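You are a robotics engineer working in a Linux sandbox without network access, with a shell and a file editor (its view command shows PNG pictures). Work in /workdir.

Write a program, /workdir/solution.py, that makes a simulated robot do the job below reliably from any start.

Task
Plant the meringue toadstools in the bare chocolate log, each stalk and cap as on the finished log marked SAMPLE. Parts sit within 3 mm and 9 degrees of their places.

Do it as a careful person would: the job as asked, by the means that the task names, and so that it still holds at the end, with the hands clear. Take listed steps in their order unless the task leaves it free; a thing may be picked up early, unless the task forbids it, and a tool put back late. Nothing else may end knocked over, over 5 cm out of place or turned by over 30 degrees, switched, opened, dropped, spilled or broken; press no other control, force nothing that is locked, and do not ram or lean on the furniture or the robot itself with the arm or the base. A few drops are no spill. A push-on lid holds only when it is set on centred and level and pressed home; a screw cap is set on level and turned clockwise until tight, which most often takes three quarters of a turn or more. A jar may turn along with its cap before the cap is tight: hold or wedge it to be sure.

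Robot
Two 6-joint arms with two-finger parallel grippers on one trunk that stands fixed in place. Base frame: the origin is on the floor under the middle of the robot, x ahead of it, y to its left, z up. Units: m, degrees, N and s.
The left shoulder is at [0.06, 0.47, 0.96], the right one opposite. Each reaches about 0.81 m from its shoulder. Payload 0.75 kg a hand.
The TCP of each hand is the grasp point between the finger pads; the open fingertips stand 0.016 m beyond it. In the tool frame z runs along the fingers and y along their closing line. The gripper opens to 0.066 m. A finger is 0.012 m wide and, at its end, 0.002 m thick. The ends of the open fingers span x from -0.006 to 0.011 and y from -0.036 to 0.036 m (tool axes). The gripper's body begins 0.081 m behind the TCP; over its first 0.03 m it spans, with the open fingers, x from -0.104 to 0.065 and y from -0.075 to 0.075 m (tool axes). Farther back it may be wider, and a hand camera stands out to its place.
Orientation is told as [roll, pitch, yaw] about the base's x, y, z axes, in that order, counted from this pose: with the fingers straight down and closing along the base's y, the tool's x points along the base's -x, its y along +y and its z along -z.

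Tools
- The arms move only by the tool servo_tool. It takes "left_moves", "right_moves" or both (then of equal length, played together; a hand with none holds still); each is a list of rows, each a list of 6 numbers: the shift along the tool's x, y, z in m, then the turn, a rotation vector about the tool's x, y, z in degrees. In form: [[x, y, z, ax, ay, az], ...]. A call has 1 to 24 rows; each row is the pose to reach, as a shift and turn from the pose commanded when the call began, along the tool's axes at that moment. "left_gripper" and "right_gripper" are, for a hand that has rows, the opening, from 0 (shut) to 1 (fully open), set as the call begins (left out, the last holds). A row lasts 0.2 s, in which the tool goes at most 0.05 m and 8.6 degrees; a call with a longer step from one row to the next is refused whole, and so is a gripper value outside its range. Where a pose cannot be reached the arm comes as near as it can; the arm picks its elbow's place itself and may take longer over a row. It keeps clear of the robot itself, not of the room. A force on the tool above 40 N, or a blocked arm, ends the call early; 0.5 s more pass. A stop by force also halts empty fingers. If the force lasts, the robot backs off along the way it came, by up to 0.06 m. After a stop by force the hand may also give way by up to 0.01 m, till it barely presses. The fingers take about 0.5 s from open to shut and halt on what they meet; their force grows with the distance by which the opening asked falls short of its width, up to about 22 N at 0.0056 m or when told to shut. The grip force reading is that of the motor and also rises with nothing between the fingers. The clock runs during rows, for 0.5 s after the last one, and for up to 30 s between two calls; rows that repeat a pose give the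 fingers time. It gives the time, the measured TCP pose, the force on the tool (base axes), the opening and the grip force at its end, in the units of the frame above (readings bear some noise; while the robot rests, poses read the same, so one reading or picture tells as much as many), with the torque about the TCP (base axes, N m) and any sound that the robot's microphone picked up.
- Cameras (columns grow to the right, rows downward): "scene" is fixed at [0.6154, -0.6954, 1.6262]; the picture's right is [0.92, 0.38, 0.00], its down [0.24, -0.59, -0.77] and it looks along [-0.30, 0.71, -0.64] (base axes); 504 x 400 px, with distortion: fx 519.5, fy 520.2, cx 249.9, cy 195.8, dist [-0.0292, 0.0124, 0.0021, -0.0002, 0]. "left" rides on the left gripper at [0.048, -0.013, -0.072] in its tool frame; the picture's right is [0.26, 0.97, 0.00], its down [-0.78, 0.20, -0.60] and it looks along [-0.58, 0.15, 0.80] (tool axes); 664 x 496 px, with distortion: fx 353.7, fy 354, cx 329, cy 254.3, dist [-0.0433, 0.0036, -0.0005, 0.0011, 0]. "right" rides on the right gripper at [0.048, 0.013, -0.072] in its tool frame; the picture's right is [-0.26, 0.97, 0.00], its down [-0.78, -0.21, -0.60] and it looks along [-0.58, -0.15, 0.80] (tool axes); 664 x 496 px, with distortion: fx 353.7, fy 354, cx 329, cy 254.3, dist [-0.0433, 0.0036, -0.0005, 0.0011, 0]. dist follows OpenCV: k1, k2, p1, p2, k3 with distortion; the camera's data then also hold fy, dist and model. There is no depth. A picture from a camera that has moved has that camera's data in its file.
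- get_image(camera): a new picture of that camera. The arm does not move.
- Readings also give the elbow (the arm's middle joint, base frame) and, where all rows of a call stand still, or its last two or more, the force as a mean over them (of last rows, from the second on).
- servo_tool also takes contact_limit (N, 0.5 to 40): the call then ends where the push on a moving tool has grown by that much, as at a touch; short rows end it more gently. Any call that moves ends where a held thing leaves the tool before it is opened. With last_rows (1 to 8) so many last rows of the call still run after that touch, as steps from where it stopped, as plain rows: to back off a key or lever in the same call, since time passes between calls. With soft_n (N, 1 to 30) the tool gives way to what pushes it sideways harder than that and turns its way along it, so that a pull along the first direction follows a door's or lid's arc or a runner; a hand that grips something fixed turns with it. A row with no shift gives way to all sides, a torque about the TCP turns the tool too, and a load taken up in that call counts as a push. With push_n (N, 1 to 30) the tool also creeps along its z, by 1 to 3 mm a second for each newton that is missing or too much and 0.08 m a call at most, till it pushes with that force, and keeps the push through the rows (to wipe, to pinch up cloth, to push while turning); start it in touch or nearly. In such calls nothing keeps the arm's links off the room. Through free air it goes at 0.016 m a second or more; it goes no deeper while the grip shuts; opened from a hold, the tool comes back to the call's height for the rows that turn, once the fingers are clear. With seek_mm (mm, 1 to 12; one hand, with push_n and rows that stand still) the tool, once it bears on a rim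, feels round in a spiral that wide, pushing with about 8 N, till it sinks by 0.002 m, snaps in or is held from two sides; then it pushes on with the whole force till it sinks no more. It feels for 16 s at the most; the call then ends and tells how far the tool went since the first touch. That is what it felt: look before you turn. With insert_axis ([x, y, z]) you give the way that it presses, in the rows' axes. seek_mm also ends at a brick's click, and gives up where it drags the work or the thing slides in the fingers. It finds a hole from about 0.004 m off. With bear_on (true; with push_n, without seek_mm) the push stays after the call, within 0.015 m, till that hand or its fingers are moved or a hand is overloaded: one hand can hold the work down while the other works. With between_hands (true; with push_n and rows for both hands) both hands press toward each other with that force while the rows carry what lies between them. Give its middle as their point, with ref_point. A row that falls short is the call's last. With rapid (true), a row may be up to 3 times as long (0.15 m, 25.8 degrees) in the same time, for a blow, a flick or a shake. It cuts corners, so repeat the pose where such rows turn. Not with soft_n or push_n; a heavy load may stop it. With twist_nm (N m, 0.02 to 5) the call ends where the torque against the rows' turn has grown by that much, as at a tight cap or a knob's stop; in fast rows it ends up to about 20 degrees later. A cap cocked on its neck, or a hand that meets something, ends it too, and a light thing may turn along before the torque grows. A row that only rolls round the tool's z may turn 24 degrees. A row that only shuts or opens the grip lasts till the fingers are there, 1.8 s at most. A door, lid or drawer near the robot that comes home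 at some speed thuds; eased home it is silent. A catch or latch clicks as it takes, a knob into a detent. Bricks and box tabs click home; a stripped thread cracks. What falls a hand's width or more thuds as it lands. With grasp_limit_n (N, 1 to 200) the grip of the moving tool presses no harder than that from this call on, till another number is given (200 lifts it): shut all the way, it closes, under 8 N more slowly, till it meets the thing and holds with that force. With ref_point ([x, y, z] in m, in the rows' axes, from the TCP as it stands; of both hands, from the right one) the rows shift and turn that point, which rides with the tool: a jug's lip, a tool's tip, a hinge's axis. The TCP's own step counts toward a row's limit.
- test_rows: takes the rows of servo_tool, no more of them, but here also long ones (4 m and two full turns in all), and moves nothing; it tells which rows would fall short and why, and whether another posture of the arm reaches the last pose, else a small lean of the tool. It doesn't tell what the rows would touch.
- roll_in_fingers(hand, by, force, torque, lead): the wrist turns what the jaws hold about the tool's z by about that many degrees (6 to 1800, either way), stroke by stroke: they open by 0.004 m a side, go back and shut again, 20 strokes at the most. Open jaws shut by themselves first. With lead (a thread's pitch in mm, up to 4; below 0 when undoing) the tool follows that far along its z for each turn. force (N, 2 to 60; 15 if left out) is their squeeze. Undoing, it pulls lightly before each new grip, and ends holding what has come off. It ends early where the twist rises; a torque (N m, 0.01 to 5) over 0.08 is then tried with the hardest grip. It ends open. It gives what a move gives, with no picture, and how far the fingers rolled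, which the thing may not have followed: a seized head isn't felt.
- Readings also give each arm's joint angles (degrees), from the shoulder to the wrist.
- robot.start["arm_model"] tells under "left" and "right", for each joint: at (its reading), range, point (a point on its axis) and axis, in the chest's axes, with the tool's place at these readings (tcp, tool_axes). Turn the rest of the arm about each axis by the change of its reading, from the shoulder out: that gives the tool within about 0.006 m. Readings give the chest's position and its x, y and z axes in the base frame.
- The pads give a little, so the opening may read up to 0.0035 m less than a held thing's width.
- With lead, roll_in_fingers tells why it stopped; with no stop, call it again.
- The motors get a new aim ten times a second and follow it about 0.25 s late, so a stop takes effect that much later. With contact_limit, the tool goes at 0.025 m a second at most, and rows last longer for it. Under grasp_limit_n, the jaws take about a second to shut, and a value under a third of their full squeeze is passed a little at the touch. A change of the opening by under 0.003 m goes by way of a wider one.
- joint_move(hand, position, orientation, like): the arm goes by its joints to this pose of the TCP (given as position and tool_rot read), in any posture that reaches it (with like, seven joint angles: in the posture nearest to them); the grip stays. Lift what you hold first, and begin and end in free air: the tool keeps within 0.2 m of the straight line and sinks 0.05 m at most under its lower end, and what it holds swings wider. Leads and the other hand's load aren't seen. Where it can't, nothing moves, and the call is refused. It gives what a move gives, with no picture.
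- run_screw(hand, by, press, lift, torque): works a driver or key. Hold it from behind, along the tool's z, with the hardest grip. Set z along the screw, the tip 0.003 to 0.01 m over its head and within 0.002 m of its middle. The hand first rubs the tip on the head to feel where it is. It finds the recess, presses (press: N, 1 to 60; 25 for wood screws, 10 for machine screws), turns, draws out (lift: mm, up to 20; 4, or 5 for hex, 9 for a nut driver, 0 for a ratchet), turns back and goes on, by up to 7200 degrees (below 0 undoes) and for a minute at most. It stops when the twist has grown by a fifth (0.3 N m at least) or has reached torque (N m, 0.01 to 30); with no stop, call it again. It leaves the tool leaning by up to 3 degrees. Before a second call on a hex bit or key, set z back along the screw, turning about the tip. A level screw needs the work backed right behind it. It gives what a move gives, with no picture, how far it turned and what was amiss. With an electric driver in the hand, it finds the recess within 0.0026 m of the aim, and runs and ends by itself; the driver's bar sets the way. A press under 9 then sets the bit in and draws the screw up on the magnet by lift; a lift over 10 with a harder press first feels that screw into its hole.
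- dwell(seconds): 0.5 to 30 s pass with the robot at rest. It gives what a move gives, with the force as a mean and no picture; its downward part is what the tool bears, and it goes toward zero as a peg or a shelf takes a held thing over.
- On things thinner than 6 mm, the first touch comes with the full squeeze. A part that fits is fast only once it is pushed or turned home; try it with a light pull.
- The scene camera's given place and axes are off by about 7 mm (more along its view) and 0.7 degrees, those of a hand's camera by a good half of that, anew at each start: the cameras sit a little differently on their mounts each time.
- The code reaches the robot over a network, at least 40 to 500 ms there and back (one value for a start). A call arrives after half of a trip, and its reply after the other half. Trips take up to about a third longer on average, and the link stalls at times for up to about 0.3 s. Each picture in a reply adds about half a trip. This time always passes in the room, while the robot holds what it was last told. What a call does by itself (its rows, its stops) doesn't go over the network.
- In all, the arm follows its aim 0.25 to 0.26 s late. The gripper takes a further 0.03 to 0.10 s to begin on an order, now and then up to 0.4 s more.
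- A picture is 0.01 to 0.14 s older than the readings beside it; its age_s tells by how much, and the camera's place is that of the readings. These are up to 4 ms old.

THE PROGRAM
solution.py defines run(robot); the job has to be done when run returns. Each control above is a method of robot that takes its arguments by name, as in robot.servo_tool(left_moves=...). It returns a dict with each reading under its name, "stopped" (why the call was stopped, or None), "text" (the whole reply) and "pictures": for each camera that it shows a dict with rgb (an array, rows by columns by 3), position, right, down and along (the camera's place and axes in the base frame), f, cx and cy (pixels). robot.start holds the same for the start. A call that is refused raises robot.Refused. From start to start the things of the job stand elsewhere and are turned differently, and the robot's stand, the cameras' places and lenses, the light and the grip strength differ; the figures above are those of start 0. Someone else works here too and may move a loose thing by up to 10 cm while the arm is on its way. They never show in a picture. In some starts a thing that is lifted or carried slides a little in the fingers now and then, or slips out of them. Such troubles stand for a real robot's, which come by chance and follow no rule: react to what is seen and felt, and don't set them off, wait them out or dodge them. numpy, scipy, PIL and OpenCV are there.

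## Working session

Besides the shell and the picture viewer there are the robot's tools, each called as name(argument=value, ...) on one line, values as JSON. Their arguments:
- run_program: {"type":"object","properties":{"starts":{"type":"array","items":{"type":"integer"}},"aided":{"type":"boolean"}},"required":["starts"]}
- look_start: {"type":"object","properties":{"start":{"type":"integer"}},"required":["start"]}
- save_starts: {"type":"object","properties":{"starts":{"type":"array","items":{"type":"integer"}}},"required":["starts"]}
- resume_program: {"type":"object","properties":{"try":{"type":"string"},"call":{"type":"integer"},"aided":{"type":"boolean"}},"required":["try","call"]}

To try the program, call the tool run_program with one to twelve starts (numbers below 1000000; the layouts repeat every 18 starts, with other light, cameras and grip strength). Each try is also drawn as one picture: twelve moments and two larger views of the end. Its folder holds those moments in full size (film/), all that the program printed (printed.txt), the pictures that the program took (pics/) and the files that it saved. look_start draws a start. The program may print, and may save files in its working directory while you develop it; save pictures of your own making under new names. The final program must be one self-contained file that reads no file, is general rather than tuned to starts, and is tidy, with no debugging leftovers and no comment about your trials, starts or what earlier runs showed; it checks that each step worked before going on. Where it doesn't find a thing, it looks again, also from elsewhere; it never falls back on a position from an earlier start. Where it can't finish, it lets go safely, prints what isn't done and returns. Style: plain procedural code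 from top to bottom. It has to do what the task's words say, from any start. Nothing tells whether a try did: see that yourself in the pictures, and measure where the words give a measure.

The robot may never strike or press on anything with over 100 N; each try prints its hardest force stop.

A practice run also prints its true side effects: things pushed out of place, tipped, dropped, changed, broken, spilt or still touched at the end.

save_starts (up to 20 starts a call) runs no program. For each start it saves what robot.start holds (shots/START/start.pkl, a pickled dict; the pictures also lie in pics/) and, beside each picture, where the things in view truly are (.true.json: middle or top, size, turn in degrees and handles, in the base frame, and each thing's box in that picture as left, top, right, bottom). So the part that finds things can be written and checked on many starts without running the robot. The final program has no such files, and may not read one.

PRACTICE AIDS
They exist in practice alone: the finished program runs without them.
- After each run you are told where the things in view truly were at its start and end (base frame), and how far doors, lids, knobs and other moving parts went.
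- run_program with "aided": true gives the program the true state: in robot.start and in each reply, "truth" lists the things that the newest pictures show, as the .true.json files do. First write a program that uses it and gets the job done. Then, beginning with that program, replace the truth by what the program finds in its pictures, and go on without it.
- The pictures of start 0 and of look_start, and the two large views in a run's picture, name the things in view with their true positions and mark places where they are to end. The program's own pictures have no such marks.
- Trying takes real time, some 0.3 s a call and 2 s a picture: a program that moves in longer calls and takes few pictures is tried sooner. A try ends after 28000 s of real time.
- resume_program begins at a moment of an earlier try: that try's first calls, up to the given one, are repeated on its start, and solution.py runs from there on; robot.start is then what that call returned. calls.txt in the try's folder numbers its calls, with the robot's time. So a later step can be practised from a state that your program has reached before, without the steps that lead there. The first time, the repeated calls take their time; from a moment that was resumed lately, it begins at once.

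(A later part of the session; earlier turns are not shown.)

run_program(starts=[114,115,116,117,118,119])

```text
start 114: the program ran to its end; ended at 776 s after 346 calls; force stops 0; side effects: none; picture: runs/031_start114/film.png
truly, at the start (base frame, m): bare chocolate log middle [0.475, 0.114, 0.918], turned -89.0 degrees; tall toadstool stalk middle [0.246, 0.253, 0.925], turned -22.0 degrees; red toadstool cap middle [0.333, 0.021, 0.917], turned 172.0 degrees; short toadstool stalk middle [0.279, -0.131, 0.918], turned -106.0 degrees; yellow toadstool cap middle [0.346, -0.069, 0.917], turned 16.0 degrees; tall toadstool stalk middle [0.301, 0.166, 0.933], turned -56.0 degrees; brown toadstool cap middle [0.614, 0.167, 0.909], turned -118.0 degrees; short toadstool stalk middle [0.249, -0.009, 0.918], turned 9.0 degrees; red toadstool cap middle [0.544, -0.078, 0.909], turned -155.0 degrees; tall toadstool stalk middle [0.378, -0.245, 0.925], turned -68.0 degrees; yellow toadstool cap middle [0.353, 0.169, 0.917], turned -71.0 degrees; marble meringue board middle [0.335, 0.09, 0.904], turned -90.0 degrees; finished toadstool log middle [0.5, 0.44, 0.941], turned -90.0 degrees
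truly, at the end (base frame, m): bare chocolate log middle [0.475, 0.114, 0.918], turned -89.0 degrees; tall toadstool stalk middle [0.48, 0.211, 0.947], turned -3.0 degrees; red toadstool cap middle [0.481, 0.211, 0.973], turned -179.0 degrees; short toadstool stalk middle [0.468, 0.067, 0.94], turned -85.0 degrees; yellow toadstool cap middle [0.486, 0.017, 0.973], turned 26.0 degrees; tall toadstool stalk middle [0.483, 0.115, 0.947], turned -57.0 degrees; brown toadstool cap middle [0.483, 0.114, 0.973], turned -125.0 degrees; short toadstool stalk middle [0.466, 0.163, 0.94], turned 37.0 degrees; red toadstool cap middle [0.468, 0.067, 0.959], turned -143.0 degrees; tall toadstool stalk middle [0.486, 0.018, 0.947], turned -28.0 degrees; yellow toadstool cap middle [0.466, 0.163, 0.959], turned -41.0 degrees; finished toadstool log middle [0.5, 0.44, 0.941], turned -90.0 degrees; brown food colour cap middle [0.596, -0.463, 0.965], turned -90.0 degrees; brown food colour bottle middle [0.596, -0.463, 0.932], turned -90.0 degrees
sample: yellow on tall, red on short, brown on tall, yellow on short, red on tall
all toadstools are planted as on the sample

start 115: the program ran to its end; ended at 770 s after 357 calls; force stops 0; side effects: none; picture: runs/031_start115/film.png
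truly, at the start (base frame, m): bare chocolate log middle [0.49, 0.01, 0.918], turned -90.0 degrees; tall toadstool stalk middle [0.616, 0.069, 0.925], turned 71.0 degrees; red toadstool cap middle [0.467, -0.179, 0.909], turned -37.0 degrees; short toadstool stalk middle [0.37, 0.038, 0.926], turned -118.0 degrees; yellow toadstool cap middle [0.274, -0.241, 0.909], turned 8.0 degrees; tall toadstool stalk middle [0.417, 0.222, 0.925], turned -137.0 degrees; brown toadstool cap middle [0.344, -0.112, 0.917], turned -63.0 degrees; short toadstool stalk middle [0.395, -0.271, 0.918], turned 62.0 degrees; red toadstool cap middle [0.36, 0.304, 0.909], turned -115.0 degrees; tall toadstool stalk middle [0.411, -0.155, 0.925], turned -95.0 degrees; yellow toadstool cap middle [0.258, 0.019, 0.914], turned -96.0 degrees; marble meringue board middle [0.335, -0.01, 0.904], turned -90.0 degrees; finished toadstool log middle [0.5, 0.34, 0.941], turned -90.0 degrees
truly, at the end (base frame, m): bare chocolate log middle [0.49, 0.01, 0.918], turned -90.0 degrees; tall toadstool stalk middle [0.498, 0.01, 0.947], turned 60.0 degrees; red toadstool cap middle [0.481, -0.038, 0.959], turned -68.0 degrees; short toadstool stalk middle [0.481, 0.058, 0.94], turned -108.0 degrees; yellow toadstool cap middle [0.499, -0.086, 0.973], turned -11.0 degrees; tall toadstool stalk middle [0.498, 0.106, 0.947], turned -139.0 degrees; brown toadstool cap middle [0.497, 0.01, 0.973], turned -52.0 degrees; short toadstool stalk middle [0.481, -0.039, 0.94], turned 82.0 degrees; red toadstool cap middle [0.498, 0.106, 0.973], turned -135.0 degrees; tall toadstool stalk middle [0.498, -0.086, 0.947], turned -95.0 degrees; yellow toadstool cap middle [0.481, 0.058, 0.959], turned -34.0 degrees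; brown food colour cap middle [0.596, -0.563, 0.965], turned -90.0 degrees; finished toadstool log middle [0.5, 0.34, 0.941], turned -90.0 degrees; brown food colour bottle middle [0.596, -0.563, 0.932], turned -90.0 degrees
sample: yellow on tall, red on short, brown on tall, yellow on short, red on tall
all toadstools are planted as on the sample

start 116: the program ran to its end; ended at 987 s after 399 calls; force stops 0; side effects: none; picture: runs/031_start116/film.png
truly, at the start (base frame, m): bare chocolate log middle [0.608, 0.132, 0.918], turned 84.0 degrees; tall toadstool stalk middle [0.428, -0.022, 0.908], turned 73.0 degrees; red toadstool cap middle [0.339, 0.108, 0.917], turned -21.0 degrees; short toadstool stalk middle [0.503, 0.014, 0.918], turned 156.0 degrees; yellow toadstool cap middle [0.251, 0.07, 0.909], turned 6.0 degrees; tall toadstool stalk middle [0.439, 0.049, 0.925], turned -166.0 degrees; brown toadstool cap middle [0.397, 0.367, 0.909], turned -10.0 degrees; short toadstool stalk middle [0.307, -0.119, 0.909], turned 179.0 degrees; red toadstool cap middle [0.262, 0.162, 0.915], turned -130.0 degrees; tall toadstool stalk middle [0.448, -0.118, 0.925], turned -151.0 degrees; yellow toadstool cap middle [0.313, -0.034, 0.917], turned -119.0 degrees; marble meringue board middle [0.335, 0.09, 0.904], turned -90.0 degrees; finished toadstool log middle [0.5, 0.44, 0.941], turned -90.0 degrees; brown food colour cap middle [0.596, -0.463, 0.965], turned -90.0 degrees; brown food colour bottle middle [0.596, -0.463, 0.932], turned -90.0 degrees; squirrel lid middle [0.688, -0.344, 1.018], turned -90.0 degrees
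truly, at the end (base frame, m): bare chocolate log middle [0.608, 0.132, 0.918], turned 84.0 degrees; tall toadstool stalk middle [0.599, 0.133, 0.947], turned 154.0 degrees; red toadstool cap middle [0.621, 0.179, 0.959], turned 10.0 degrees; short toadstool stalk middle [0.621, 0.179, 0.94], turned 177.0 degrees; yellow toadstool cap middle [0.609, 0.083, 0.959], turned -4.0 degrees; tall toadstool stalk middle [0.61, 0.228, 0.947], turned -136.0 degrees; brown toadstool cap middle [0.599, 0.132, 0.973], turned -50.0 degrees; short toadstool stalk middle [0.609, 0.083, 0.94], turned -76.0 degrees; red toadstool cap middle [0.588, 0.038, 0.973], turned 2.0 degrees; tall toadstool stalk middle [0.588, 0.037, 0.947], turned -141.0 degrees; yellow toadstool cap middle [0.61, 0.228, 0.973], turned -79.0 degrees; finished toadstool log middle [0.5, 0.44, 0.941], turned -90.0 degrees; brown food colour cap middle [0.596, -0.463, 0.965], turned -90.0 degrees; brown food colour bottle middle [0.596, -0.463, 0.932], turned -90.0 degrees
sample: yellow on tall, red on short, brown on tall, yellow on short, red on tall
all toadstools are planted as on the sample

start 117: the program ran to its end; ended at 884 s after 406 calls; force stops 0; side effects: none; picture: runs/031_start117/film.png
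truly, at the start (base frame, m): bare chocolate log middle [0.573, 0.298, 0.918], turned -1.0 degrees; tall toadstool stalk middle [0.317, 0.021, 0.933], turned 82.0 degrees; red toadstool cap middle [0.388, -0.005, 0.914], turned -36.0 degrees; short toadstool stalk middle [0.295, 0.11, 0.926], turned 178.0 degrees; yellow toadstool cap middle [0.384, 0.172, 0.917], turned 72.0 degrees; tall toadstool stalk middle [0.246, 0.141, 0.925], turned -77.0 degrees; brown toadstool cap middle [0.312, 0.182, 0.917], turned -55.0 degrees; short toadstool stalk middle [0.332, 0.079, 0.926], turned 149.0 degrees; red toadstool cap middle [0.479, 0.003, 0.909], turned -55.0 degrees; tall toadstool stalk middle [0.368, 0.425, 0.925], turned -130.0 degrees; yellow toadstool cap middle [0.354, -0.089, 0.909], turned -26.0 degrees; marble meringue board middle [0.335, 0.19, 0.904], turned -90.0 degrees; finished toadstool log middle [0.5, 0.54, 0.941], turned -90.0 degrees
truly, at the end (base frame, m): bare chocolate log middle [0.573, 0.298, 0.918], turned -1.0 degrees; tall toadstool stalk middle [0.669, 0.305, 0.947], turned 120.0 degrees; red toadstool cap middle [0.62, 0.289, 0.959], turned -1.0 degrees; short toadstool stalk middle [0.525, 0.291, 0.94], turned -152.0 degrees; yellow toadstool cap middle [0.525, 0.291, 0.959], turned 92.0 degrees; tall toadstool stalk middle [0.477, 0.307, 0.947], turned -37.0 degrees; brown toadstool cap middle [0.573, 0.306, 0.973], turned -24.0 degrees; red toadstool cap middle [0.477, 0.307, 0.973], turned -25.0 degrees; tall toadstool stalk middle [0.573, 0.306, 0.947], turned -130.0 degrees; yellow toadstool cap middle [0.67, 0.304, 0.973], turned 24.0 degrees; finished toadstool log middle [0.5, 0.54, 0.941], turned -90.0 degrees; brown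 food colour cap middle [0.596, -0.363, 0.965], turned -90.0 degrees; marble meringue board middle [0.335, 0.19, 0.904], turned -90.0 degrees; brown food colour bottle middle [0.596, -0.363, 0.932], turned -90.0 degrees
sample: yellow on tall, red on short, brown on tall, yellow on short, red on tall
tall stalk: it didn't go in
all toadstools are planted as on the sample

start 118: the program ran to its end; ended at 954 s after 400 calls; force stops 0; side effects: none; picture: runs/031_start118/film.png
truly, at the start (base frame, m): bare chocolate log middle [0.534, -0.074, 0.918], turned -90.0 degrees; tall toadstool stalk middle [0.292, -0.339, 0.925], turned 129.0 degrees; red toadstool cap middle [0.294, 0.174, 0.909], turned -18.0 degrees; short toadstool stalk middle [0.398, 0.015, 0.926], turned 43.0 degrees; yellow toadstool cap middle [0.389, -0.08, 0.917], turned -21.0 degrees; tall toadstool stalk middle [0.311, -0.002, 0.933], turned 149.0 degrees; brown toadstool cap middle [0.373, 0.152, 0.909], turned 110.0 degrees; short toadstool stalk middle [0.485, -0.337, 0.918], turned 78.0 degrees; red toadstool cap middle [0.356, -0.263, 0.917], turned 164.0 degrees; tall toadstool stalk middle [0.243, 0.025, 0.908], turned 82.0 degrees; yellow toadstool cap middle [0.386, -0.177, 0.917], turned -43.0 degrees; marble meringue board middle [0.331, -0.123, 0.904], turned -93.0 degrees; finished toadstool log middle [0.5, 0.24, 0.941], turned -90.0 degrees
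truly, at the end (base frame, m): bare chocolate log middle [0.534, -0.074, 0.918], turned -90.0 degrees; tall toadstool stalk middle [0.542, -0.17, 0.947], turned 130.0 degrees; red toadstool cap middle [0.541, 0.022, 0.973], turned -38.0 degrees; short toadstool stalk middle [0.526, -0.027, 0.94], turned 24.0 degrees; yellow toadstool cap middle [0.526, -0.027, 0.959], turned -21.0 degrees; tall toadstool stalk middle [0.542, -0.074, 0.947], turned 129.0 degrees; brown toadstool cap middle [0.542, -0.073, 0.973], turned 100.0 degrees; short toadstool stalk middle [0.525, -0.122, 0.94], turned 98.0 degrees; red toadstool cap middle [0.526, -0.122, 0.959], turned 144.0 degrees; tall toadstool stalk middle [0.541, 0.022, 0.947], turned -53.0 degrees; yellow toadstool cap middle [0.542, -0.169, 0.973], turned -52.0 degrees; brown food colour cap middle [0.596, -0.663, 0.965], turned -90.0 degrees; brown food colour bottle middle [0.596, -0.663, 0.932], turned -90.0 degrees; finished toadstool log middle [0.5, 0.24, 0.941], turned -90.0 degrees; squirrel lid middle [0.688, -0.544, 1.018], turned -90.0 degrees
sample: yellow on tall, red on short, brown on tall, yellow on short, red on tall
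red cap: things have been moved
all toadstools are planted as on the sample

start 119: the program ran to its end; ended at 809 s after 353 calls; force stops 0; side effects: none; picture: runs/031_start119/film.png
truly, at the start (base frame, m): bare chocolate log middle [0.558, -0.102, 0.918], turned -119.0 degrees; tall toadstool stalk middle [0.344, 0.052, 0.933], turned -66.0 degrees; red toadstool cap middle [0.312, -0.047, 0.917], turned 78.0 degrees; short toadstool stalk middle [0.323, -0.125, 0.926], turned 105.0 degrees; yellow toadstool cap middle [0.428, -0.31, 0.909], turned -141.0 degrees; tall toadstool stalk middle [0.38, -0.096, 0.933], turned 121.0 degrees; brown toadstool cap middle [0.341, 0.21, 0.909], turned 49.0 degrees; short toadstool stalk middle [0.296, -0.313, 0.918], turned -24.0 degrees; red toadstool cap middle [0.274, 0.075, 0.914], turned -38.0 degrees; tall toadstool stalk middle [0.349, 0.091, 0.933], turned 15.0 degrees; yellow toadstool cap middle [0.346, -0.195, 0.917], turned -30.0 degrees; marble meringue board middle [0.356, -0.078, 0.904], turned -88.0 degrees; finished toadstool log middle [0.5, 0.29, 0.941], turned -90.0 degrees
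truly, at the end (base frame, m): bare chocolate log middle [0.558, -0.102, 0.918], turned -119.0 degrees; tall toadstool stalk middle [0.613, -0.023, 0.947], turned -66.0 degrees; red toadstool cap middle [0.528, -0.14, 0.959], turned 68.0 degrees; short toadstool stalk middle [0.574, -0.057, 0.94], turned 115.0 degrees; yellow toadstool cap middle [0.518, -0.19, 0.973], turned -131.0 degrees; tall toadstool stalk middle [0.517, -0.19, 0.947], turned 101.0 degrees; brown toadstool cap middle [0.565, -0.107, 0.973], turned -1.0 degrees; short toadstool stalk middle [0.528, -0.14, 0.94], turned -12.0 degrees; red toadstool cap middle [0.613, -0.023, 0.973], turned -149.0 degrees; tall toadstool stalk middle [0.565, -0.107, 0.947], turned -39.0 degrees; yellow toadstool cap middle [0.575, -0.056, 0.959], turned 10.0 degrees; brown food colour cap middle [0.595, -0.613, 0.965], turned -90.0 degrees; finished toadstool log middle [0.5, 0.29, 0.941], turned -90.0 degrees; brown food colour bottle middle [0.595, -0.613, 0.932], turned -90.0 degrees
sample: yellow on tall, red on short, brown on tall, yellow on short, red on tall
all toadstools are planted as on the sample
```

View /workdir/runs/030_start111/pics/000_scene.png

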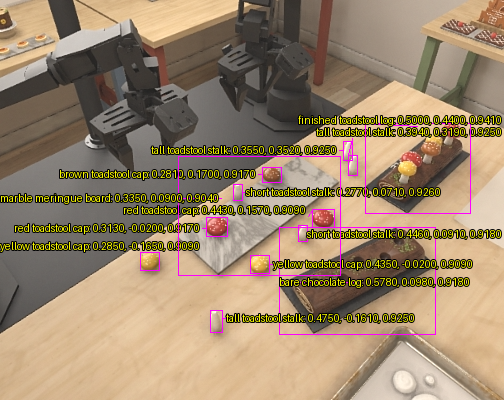

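```bash
cd /workdir; sed -n 1480,1940p solution.py
```

```text
    foreign = np.isfinite(wood).any(0) & ~(wood > 0.4).any(0) & (TABLE[..., 0] > 0.4)
    job["clutter"] = ndimage.binary_dilation(ndimage.binary_opening(foreign, iterations=2), iterations=3)
    # Whatever lies between things that rest on the table is table too, and not the floor beyond its edge.
    feet = [block(*slab) for slab in slabs(job)] + [middle(part["kind"], part["pose"]) for part in job["parts"]]
    hull = cv2.convexHull(np.int32(table_cells(np.vstack(feet))[::-1]).T.copy())
    table = cv2.fillConvexPoly(np.zeros(TABLE.shape[:2], np.uint8), hull, 1)
    level = ndimage.binary_erosion((table > 0) & ~job["clutter"], iterations=5)
    for board in job["boards"]:
        level &= np.abs(beyond_edge(BOARD, board, TABLE)) > 0.028
    job["level ground"] = level & (TABLE[..., 0] < 0.5)


def take_stock(job, views):
    """Work out from a survey what is planted and where the loose parts are."""
    job["parts"] = []
    for slot in sorted(job["slots"], key=lambda slot: seat(job["log"], slot["hole"])[0, 3]):
        inspect_slot(job, views, slot)
    for kinds in FAMILIES:
        needed = sum(kind in kinds for _, _, kind in wanted(job)) - sum(part["kind"] in kinds for part in job["parts"])
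        if needed > 0:
            found = find_parts(job, views, kinds, TABLE[..., 0] < 0.7)
            job["parts"] += [part for part in found if part["score"] > 1.5]
            if sum(part["score"] > 1.5 for part in found) < needed:
                job["parts"] += find_parts(job, views, kinds, TABLE[..., 0] < 0.7, thorough=True)
            job["parts"] += [part for part in found if is_new(job["parts"], part)]
    map_table(job, views)
    job["sure"] = True


def get_to_know(job, views):
    """Add a survey to the views, calibrate the hands on them, read the sample and take stock; True if that worked."""
    robot, arms = job["robot"], job["arms"]
    sweep(robot, arms["right"], station(arms["right"], *PARKING))
    latest = survey(job)
    views += latest
    fingers_seen = [calibrate_fingers(arm, [view for view in views if view["arm"] is arm]) for arm in arms.values()]
    for arm in arms.values():
        learn_wood(arm, [view for view in latest if view["arm"] is arm])
    points, fitting = calibrate(arms, views)
    job["level"] = table_level(points)
    logs = find_fixtures(job, latest)
    if not (all(fingers_seen) and fitting > 0.5 and len(logs) == 2 and read_sample(job, latest, logs)):
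        return False
    take_stock(job, latest)
    return True


def look_again(job):
    """Survey the table anew and take stock."""
    for arm in job["arms"].values():
        park(job, arm)
    views = survey(job)
    logs = find_fixtures(job, views)
    if len(logs) == 2:
        follow_logs(job, logs)
    for slot in job["slots"]:
        views += close_views(job, views, slot)
    take_stock(job, views)


# ---------------------------------------------------------------- moving the hands

def set_opening(job, arm, opening, **options):
    options[arm["hand"] + "_gripper"] = float(np.clip(opening / FULL_OPENING, 0, 1))
    send(job["robot"], arm, [arm["aim"]] * 5, **options)


def at_height(arm, tool, height):
    return within_reach(arm, shifted(tool, max(height - tool[2, 3], 0) * UP))


def clearance(job, points):
    return min(distance.min() for distance in room(job, points))


def route(job, arm, goal, points):
    """Motor angles up, across and down to the goal, no higher than the things on the way demand."""
    for height in np.arange(0.09 if job["sure"] else 0.14, 0.21, 0.025):
        rise = line_to(arm, arm["q"], at_height(arm, true_tool(arm), job["level"] + height), 0.025)
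        above = posture_for(arm, at_height(arm, goal, job["level"] + height))
        across = sweep_to(arm, rise[-1], above)
        passed = np.array([apply(true_tool(arm, q), points) for q in across])
        over_clutter = job["clutter"][table_cells(passed[:, :len(FINGER_POINTS)])].any()
        if clearance(job, passed) > 0.02 and (height > 0.135 or not over_clutter):
            break
    return rise + across + line_to(arm, above, goal, 0.025)


def park(job, arm):
    if not arm["parked"]:
        follow(job["robot"], arm, route(job, arm, station(arm, *PARKING), hand_points(arm["opening"])))
        arm["parked"] = True


def take_turn(job, arm):
    """Only one hand is out at a time."""
    for other in job["arms"].values():
        if other is not arm:
            park(job, other)
    arm["parked"] = False


def glide(job, arm, *goals, step=0.008):
    """Move along straight lines through these poses; returns why the arm stopped, if it did."""
    path = [arm["q"]]
    for goal in goals:
        path += line_to(arm, path[-1], goal, step)
    return follow(job["robot"], arm, path[1:])


def lookout(job, tool, points, least):
    """A pose drawn up and back from the tool pose, so that the camera sees what is there, and one right over it."""
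    for height in least + np.arange(0, 0.08, 0.01):
        back = (height + 0.015 * tool[2, 0]) / tool[2, 2] * tool[:3, 2] - 0.015 * tool[:3, 0]
        passed = apply(tool, points) + np.linspace(back, height * UP, 4)[:, None]
        if clearance(job, passed) > 0.01 and passed[..., 2].min() > job["level"] + 0.066:
            break
    return shifted(tool, back), shifted(tool, height * UP)


def approach(job, arm, tool, points, least):
    """Go to the lookout for that tool pose; returns the pose over it, or None if stopped."""
    take_turn(job, arm)
    back, over = lookout(job, tool, points, least)
    return None if follow(job["robot"], arm, route(job, arm, within_reach(arm, back), points)) else over


# ---------------------------------------------------------------- picking

GRIP_FORCE = 12
PINCH = pose(place=PAD - 0.005 * UP)


def aligned(reference, where):
    """The same part's pose, spun about its axis to be most like the reference."""
    return pose(swing(reference[:3, 2], where[:3, 2]) @ reference[:3, :3], where[:3, 3])


def resting_spread(where):
    """How unsure a known part's pose is; one that stands flat can't be tilted."""
    return np.r_[0.003, 0.003, 0.0012, [0.06 if 1 < lean(where) < 179 else 0.005] * 3]


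def first_alarm(job, place):
    """Note a doubt about that place; False if it came up before, as a survey has settled it since."""
    first = all(length(place - other) > 0.006 for other in job["alarms"])
    job["alarms"].append(place)
    return first


def intruded(job, view, place):
    """Whether the view shows a part near the place that wasn't there before."""
    rest = hidden(view, pieces_of(standing(job)), 10)
    nearby = length((TABLE - place)[..., :2]) < 0.06
    return any(find_parts(job, [rest], kinds, nearby) for kinds in FAMILIES) and first_alarm(job, place)


def pick(job, plan):
    """Take up the planned part; returns what went wrong, if anything did."""
    arm, part, tool = plan["arm"], plan["part"], plan["tool"]
    kind, planned, views = part["kind"], part["pose"], []
    over = approach(job, arm, tool, hand_points(plan["opening"]), 0.05)
    if over is None:
        return "the arm was stopped"
    set_opening(job, arm, plan["opening"])
    for rise in (0.018, 0.003):
        views.append(unobscured(job, look(job, arm), middle(kind, planned)))
        where, score = refit(views, kind, part["pose"], 0.008, resting_spread(planned), part["sunk"])
        if score < 1.0:
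            return "things have been moved"
        part["pose"] = aligned(planned, where)
        if len(views) == 1 and intruded(job, views[0], middle(kind, planned)):
            return "things have been moved"
        if length(middle(kind, where) - middle(kind, planned)) > 0.006:
            return "it isn't quite where it was"
        tool = part["pose"] @ inverse(planned) @ plan["tool"]
        if glide(job, arm, *[over][len(views) - 1:], shifted(tool, rise * UP), step=0.012):
            return "the arm was stopped"
    if not settle(job["robot"], arm, tool, PAD, 0.0008, 0.001):
        return "the hand doesn't get there"
    set_opening(job, arm, 0, grasp_limit_n=GRIP_FORCE)
    if not -0.0065 < arm["opening"] - plan["grip"]["width"] < 0.003:
        set_opening(job, arm, plan["opening"])
        return "the fingers didn't close on it"
    held = aligned(inverse(plan["grip"]["pose"]), inverse(true_tool(arm)) @ part["pose"])
    held[1, 3] -= (held @ plan["grip"]["pose"] @ PINCH)[1, 3]
    job["parts"] = [other for other in job["parts"] if other is not part]
    arm["load"] = {"kind": kind, "gripped": held, "pose": held, "width": plan["grip"]["width"], "home": tool}
    glide(job, arm, shifted(tool, 0.025 * UP))
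    return None


def in_hand(view, load, margin):
    """The held part's pose in the tool frame, and a score.

    It may have slid, or swivelled between the pads; such a pose is believed if it fits better by the margin.
    """
    kind, gripped = load["kind"], load["gripped"]
    own = dict(view, camera=inverse(view["arm"]["tool_in_camera"]))

    def edges(_, where, reach):
        return edges_across(own, *outline(own, solids(kind, where), 80), reach)

    def fit(swivel, slide, offset):
        guess, lever = PINCH @ pose(turn([0, swivel, 0])) @ inverse(PINCH) @ gripped, np.eye(6)
        lever[:3, 3:] = -cross_matrix(guess[:3, 3] - PINCH[:3, 3])
        spread = lever @ np.diag(np.r_[slide, 0.0006, slide, 0.03, 0.04, 0.03] ** 2) @ lever.T
        where, share = fit_edges([own], edges, guess, spread, (14, 8, 4, 3), shifted(guess, offset))
        return aligned(gripped, where), share + best_match([own], kind, where)[0] / 2 - 0.42 * abs(swivel) ** 0.5

    where, score = fit(0, 0.001, np.zeros(3))
    if score < 1.15 or slid(gripped, where):
        offsets = 0.005 * np.array([(0, 0, 0), (-1, 0, 0), (1, 0, 0), (0, 0, -1), (0, 0, 1)])
        moved = max((fit(swivel, 0.003, offset) for swivel in np.linspace(-0.65, 0.65, 11) for offset in offsets),
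                    key=lambda option: option[1])
        if moved[1] > score + margin or slid(gripped, where):
            return moved
    return where, score


def slid(before, after, shift=0.0025, angle=0.1):
    """Whether two poses of the held part differ by more than the pictures can be trusted."""
    step = gap(PINCH, after @ inverse(before) @ PINCH)
    return length(step[:3]) > shift or length(step[3:]) > angle


def holding(job, arm):
    """Whether the part is still between the fingers; if they have closed further, they get time to shut."""
    if 0.005 < arm["opening"] < arm["load"]["width"] - 0.0065:
        set_opening(job, arm, 0)
    return arm["opening"] > 0.005


def with_load(arm):
    """Points all over the hand and the part in it."""
    return np.vstack([hand_points(arm["opening"]), *solids(arm["load"]["kind"], arm["load"]["pose"])])


# ---------------------------------------------------------------- placing

def locate_goal(job, views, kind, goal):
    """The goal's pose as these close views show it, or None if it isn't there or isn't free."""
    slot, where = goal["slot"], goal["pose"]
    if slot is None:
        place = middle(kind, where)
        ground = place * [1, 1, 0] + surface(job, place) * UP + shift_grid(0.024, 0.006)
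        plain = np.maximum(likeness(views[0], "wood"), likeness(views[0], "pale"))
        covered = mean_seen(1 - sample(plain, project(views[0], ground), np.nan)) > 0.6
        return None if len(views) == 1 and (covered or intruded(job, views[0], place)) else where
    stalk = seat(job["log"], slot["hole"])
    if kind in STALKS:
        empty = [other["hole"] for other in job["slots"] if not other["planted"]]
        log = fit_log(views, job["log"], empty, np.r_[0.002, 0.002, 0.001, 0.004, 0.004, 0.008])
        seen = seat(log, slot["hole"])
        found = hole_seen(views[0], log, slot["hole"]) or not first_alarm(job, stalk[:3, 3])
    else:
        seen, score = at_seat(views, slot["stalk"], stalk)
        found = score > 1.2 and lean(seen) < 9
    top = where[:3, 3] - stalk[:3, 3]
    return upright(apply(seen, top)) if found and length(gap(stalk, seen)[:3]) < 0.006 else None


def bring(job, arm, goal, ease):
    """Line the held part up over the goal and lower it there; returns what went wrong, if anything did."""
    load, depth, views = arm["load"], goal["depth"], []
    kind, planned = load["kind"], load["pose"]
    tool = leaving(job, arm, goal["pose"], ease)[1]
    if tool is None:
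        return "no way to get there"
    over = approach(job, arm, tool, with_load(arm), depth + 0.03)
    if over is None or not holding(job, arm):
        return "the arm was stopped"
    for rise in (0.014, 0.005):
        view = look(job, arm)
        held, score = in_hand(view, load, 0.08)
        if score > 0.75:
            load["pose"] = held
        elif goal["slot"]:
            return "it isn't seen in the fingers"
        if slid(planned, load["pose"]):
            load["gripped"] = load["pose"]
            return "it slid in the fingers"
        views.append(hidden(unobscured(job, view, goal["pose"][:3, 3]), solids(kind, true_tool(arm) @ load["pose"])))
        load["target"] = locate_goal(job, views, kind, goal)
        if load["target"] is None:
            job["sure"] = False
            return "things have been moved"
        tool = aligned(tool @ load["pose"], load["target"]) @ inverse(load["pose"])
        if glide(job, arm, *[over][len(views) - 1:], shifted(tool, (depth + rise) * UP), step=0.012):
            return "the arm was stopped"
    trouble = lower(job, arm, tool, depth) or lodged(job, arm, depth)
    if trouble:
        job["sure"] = False
        glide(job, arm, shifted(true_tool(arm), (depth + 0.012) * UP))
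    return trouble


def lower(job, arm, tool, depth):
    """Settle the held part just over its goal and take it down; returns what went wrong, if anything did."""
    robot, foot = job["robot"], arm["load"]["pose"][:3, 3]
    height = aim = apply(tool, foot)[2]
    above = dipped(arm, posture_for(arm, shifted(tool, depth * UP)), foot, height + depth + 0.004)
    if not settle(robot, arm, true_tool(arm, above), foot, 0.0006, 0.002):
        return "the hand doesn't get there"
    for distance in (depth + 0.004, 0.002):
        way = dipped(arm, arm["q"], foot, aim) - arm["q"]
        if follow(robot, arm, [arm["q"] + s * way for s in eased(distance, 0.003)], learn=False):
            return "the arm was stopped"
        short = apply(true_tool(arm), foot)[2] - height
        if short < 0.0015:
            break
        aim -= min(short, 0.003)
    return None if short < (0.0035 if depth else 0.008) else "it didn't go in"


def lodged(job, arm, depth):
    """A part that has met a rim on its way down is pushed askew in the fingers; look for that."""
    load = arm["load"]
    if not depth:
        return None
    buried = apply(load["target"], np.minimum(SHAPES[load["kind"]][0], [1, 1, depth]))
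    held, score = in_hand(hidden(look(job, arm), [buried] if load["kind"] in STALKS else []), load, 0.12)
    return "it didn't go in" if score < 0.45 or slid(load["pose"], held, 0.003, 0.3) else None


def let_go(job, arm):
    """Open the fingers and draw them up clear of the part."""
    set_opening(job, arm, arm["load"]["width"] + RELEASE_PLAY)
    arm["load"], tool = None, true_tool(arm)
    back, over = lookout(job, tool, hand_points(arm["opening"]), 0.04)
    glide(job, arm, shifted(tool, 0.012 * UP), over, back, step=0.012)


def confirm(job, arm, load, slot):
    """Look whether the part that was let go has stayed there, and note it."""
    view, kind = unobscured(job, look(job, arm), load["target"][:3, 3]), load["kind"]
    if slot is None:
        where, score = refit([view], kind, load["target"], 0.012, resting_spread(load["target"]))
        job["parts"].append(loose_part(job, kind, where, score))
        return score > 1.15 and (kind in STALKS or lean(where) < 30)
    meant = shifted(load["target"], -SHORT_OF_SEAT * UP)
    where, score = at_seat([view], kind, meant)
    slot["planted"] += 1
    return score > 1.3 and in_place(kind, where, meant)


def resting_goals(job, arm, ease):
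    """Free spots where the held part can be set down, the easiest first."""
    load, spots = arm["load"], free_spots(job)
    rests = [(0, upright(spot)) for spot in spots]
    if load["kind"] in STALKS:
        rests += [(5, resting(load["kind"], spot, way)) for spot in spots for way in attitudes((LYING,), 60)]
    costs = [extra + leaving(job, arm, where, ease)[0] for extra, where in rests]
    return [spot_goal(rests[k][1]) for k in np.argsort(costs) if np.isfinite(costs[k])]


def deliver(job, arm, goal, ease):
    """Take the held part to its goal, or failing that to a free spot; returns what went wrong, if anything did."""
    load, others, misses = arm["load"], [], 0
    for _ in range(12):
        trouble = bring(job, arm, goal, ease) if holding(job, arm) else None
        if not holding(job, arm):
            arm["load"] = None
            return "it slipped out of the fingers"
        if trouble is None:
            let_go(job, arm)
            return None if confirm(job, arm, load, goal["slot"]) else "it didn't stay where it was put"
        print(name_of(load["kind"]) + ":", trouble)
        misses += {"it slid in the fingers": 0, "no way to get there": 2, "things have been moved": 2}.get(trouble, 1)
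        if misses >= 2:
            job["failures"].append((arm["hand"], load["kind"]))
            others, misses = others or resting_goals(job, arm, ease), 0
            if not others:
                break
            goal = others.pop(0)
    return "it has to be put back"


def put_back(job, arm):
    """Let the held part go where it was picked up."""
    home = shifted(arm["load"]["home"], 0.002 * UP)
    over = approach(job, arm, home, with_load(arm), 0.04) if holding(job, arm) else None
    if over is not None:
        glide(job, arm, over, home)
    if over is not None or not holding(job, arm):
        let_go(job, arm)


# ---------------------------------------------------------------- the job

MOST_MOVES, MOST_SURVEYS = 50, 16


def name_of(kind):
    return kind + (" cap" if kind in CAPS else " stalk")


def guarded(job, step, *arguments):
    """Run a step. If it breaks off, as on a refused call or a useless picture, all that was known is in doubt."""
    try:
        return step(job, *arguments)
    except Exception as fault:
        print("%s broke off: %r" % (step.__name__, fault))
        job["sure"] = False
        return None


def carry_out(job, plan):
    """One move of one part. After any trouble but a slight shift, all that was known is in doubt."""
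    arm, kind = plan["arm"], plan["part"]["kind"]
    trouble = pick(job, plan) or deliver(job, arm, plan["goal"], plan["ease"] + EASE)
    if trouble:
        print(name_of(kind) + ":", trouble)
        job["sure"] &= trouble == "it isn't quite where it was"
        job["failures"].append((arm["hand"], kind))


def empty_hands(job):
    """Put back any part that is still held; True if the hands are then empty."""
    for arm in 3 * list(job["arms"].values()):
        if arm["load"]:
            guarded(job, put_back, arm)
    return not any(arm["load"] for arm in job["arms"].values())


def plant_all(job):
    """Plant part by part until a fresh survey shows the log complete, or nothing more can be done."""
    idle_surveys = 1
    for _ in range(MOST_MOVES):
        plan = guarded(job, next_plan) if job["sure"] else None
        finished = idle_surveys and job["sure"] and not wanted(job)
        if plan:
            guarded(job, carry_out, plan)
            idle_surveys = 0
            if not empty_hands(job):
                return
        elif finished or idle_surveys > len(VARIATIONS) or job["surveys"] >= MOST_SURVEYS:
            return
        else:
            guarded(job, look_again)
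            idle_surveys += 1


def run(robot):
    job = {"robot": robot, "arms": {hand: make_arm(robot, hand) for hand in HANDS}, "surveys": 0,
           "boards": [], "failures": [], "alarms": [], "chance": np.random.default_rng(0)}
    views = []
    if not any(guarded(job, get_to_know, views) for _ in VARIATIONS):
        print("not done: the two logs couldn't be made out, so nothing was planted")
        return
    views.clear()
    plant_all(job)
    for arm in job["arms"].values():
        guarded(job, park, arm)
    for _, slot, kind in wanted(job):
        print("not done: the %s for hole %d" % (name_of(kind), slot["hole"] + 1))
    if not wanted(job):
        print("all toadstools are planted as on the sample" if job["sure"] else "not done: the last check of the log")
```

```bash
cd /workdir; cat > check.py <<'EOF'
import numpy as np, sys
# start: log x,y,yaw ; parts as kind x y z
E={
108:"0.49 0.11 -90; tall .498 .014 .947; red .481 .062 .959; yellow .498 .015 .973; tall .497 .206 .947; brown .497 .111 .973; red .497 .205 .973; tall .497 .11 .947; yellow .481 .158 .959",
109:"0.49 0.01 -90; tall .498 -.086 .947; red .481 -.038 .959; short .483 .058 .94; yellow .498 -.086 .973; tall .497 .106 .947; brown .497 .01 .973; short .482 -.038 .94; red .497 .106 .973; tall .498 .01 .947; yellow .482 .058 .959",
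110:"0.54 0.11 -90; tall .548 .014 .947; red .532 .062 .959; yellow .548 .014 .973; tall .547 .206 .947; brown .548 .11 .973; short .532 .062 .94; red .547 .206 .973; tall .548 .11 .947; yellow .531 .158 .959",
111:"0.578 0.098 75; tall .546 .007 .947; red .546 .007 .973; short .598 .143 .94; yellow .574 .049 .959; tall .594 .193 .947; brown .57 .1 .973; short .574 .049 .94; red .598 .143 .959; tall .57 .1 .947; yellow .594 .192 .973",
112:"0.558 -0.094 -61; tall .611 -.174 .947; red .574 -.14 .959; short .527 -.055 .94; yellow .528 -.055 .959; tall .518 -.005 .947; brown .566 -.089 .973; short .574 -.14 .94; red .519 -.005 .973; tall .565 -.09 .947; yellow .612 -.173 .973",
113:"0.531 -0.045 -85; tall .54 -.044 .947; red .527 -.093 .959; short .519 .003 .94; yellow .519 .003 .959; tall .53 .051 .947; brown .54 -.044 .973; short .527 -.093 .94; red .531 .051 .973; tall .547 -.141 .947; yellow .547 -.14 .973",
114:"0.475 0.114 -89; tall .48 .211 .947; red .481 .211 .973; short .468 .067 .94; yellow .486 .017 .973; tall .483 .115 .947; brown .483 .114 .973; short .466 .163 .94; red .468 .067 .959; tall .486 .018 .947; yellow .466 .163 .959",
115:"0.49 0.01 -90; tall .498 .01 .947; red .481 -.038 .959; short .481 .058 .94; yellow .499 -.086 .973; tall .498 .106 .947; brown .497 .01 .973; short .481 -.039 .94; red .498 .106 .973; tall .498 -.086 .947; yellow .481 .058 .959",
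116:"0.608 0.132 84; tall .599 .133 .947; red .621 .179 .959; short .621 .179 .94; yellow .609 .083 .959; tall .61 .228 .947; brown .599 .132 .973; short .609 .083 .94; red .588 .038 .973; tall .588 .037 .947; yellow .61 .228 .973",
117:"0.573 0.298 -1; tall .669 .305 .947; red .62 .289 .959; short .525 .291 .94; yellow .525 .291 .959; tall .477 .307 .947; brown .573 .306 .973; red .477 .307 .973; tall .573 .306 .947; yellow .67 .304 .973",
118:"0.534 -0.074 -90; tall .542 -.17 .947; red .541 .022 .973; short .526 -.027 .94; yellow .526 -.027 .959; tall .542 -.074 .947; brown .542 -.073 .973; short .525 -.122 .94; red .526 -.122 .959; tall .541 .022 .947; yellow .542 -.169 .973",
119:"0.558 -0.102 -119; tall .613 -.023 .947; red .528 -.14 .959; short .574 -.057 .94; yellow .518 -.19 .973; tall .517 -.19 .947; brown .565 -.107 .973; short .528 -.14 .94; red .613 -.023 .973; tall .565 -.107 .947; yellow .575 -.056 .959",
}
S=[("tall","yellow"),("short","red"),("tall","brown"),("short","yellow"),("tall","red")]
Z={"tall":(.947,.973),"short":(.940,.959)}
for s,t in E.items():
    f=[x.split() for x in t.split(';')]; x,y,a=map(float,f[0]); a=np.radians(a); R=np.array([[np.cos(a),-np.sin(a)],[np.sin(a),np.cos(a)]])
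    worst=0; miss=[]
    for k,(st,cap) in enumerate(S):
        p=R@[0.096-0.048*k,0.008*(-1)**k]+[x,y]
        for kind,z in zip((st,cap),Z[st]):
            d=min([np.linalg.norm(np.array(q[1:],float)-np.r_[p,z]) for q in f[1:] if q[0]==kind]+[1])
            if d>0.01: miss.append((k+1,kind))
            else: worst=max(worst,d)
    print(s,'worst %.1f mm'%(worst*1000),'not listed',miss)
EOF
python check.py; ls runs/031_start117/ runs/031_start117/pics | head -20; ls runs/031_start117/pics | wc -l; find runs/031_start117 -name '*true*' | head; head -5 runs/031_start117/calls.txt | cut -c1-250; du -sh runs/031_start117; df -h /workdir | tail -1
```

```text
108 worst 1.4 mm not listed [(2, 'short'), (4, 'short')]
109 worst 1.0 mm not listed []
110 worst 1.0 mm not listed [(4, 'short')]
111 worst 1.4 mm not listed []
112 worst 1.5 mm not listed []
113 worst 1.1 mm not listed []
114 worst 1.8 mm not listed []
115 worst 1.4 mm not listed []
116 worst 2.1 mm not listed []
117 worst 0.9 mm not listed [(2, 'short')]
118 worst 1.0 mm not listed []
119 worst 1.8 mm not listed []
runs/031_start117/:
calls.txt
film
film.png
pics
printed.txt
solution.py

runs/031_start117/pics:
000_left.json
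000_left.png
000_right.json
000_right.png
000_scene.json
000_scene.png
006_left.json
006_left.png
009_left.json
009_left.png
012_left.json
278
1 0.9 s joint_move
2 1.7 s joint_move
3 7.2 s servo_tool
4 10.7 s servo_tool
5 10.8 s get_image
58M	runs/031_start117
/dev/vda        252G  2.9G   79G   4% /
```

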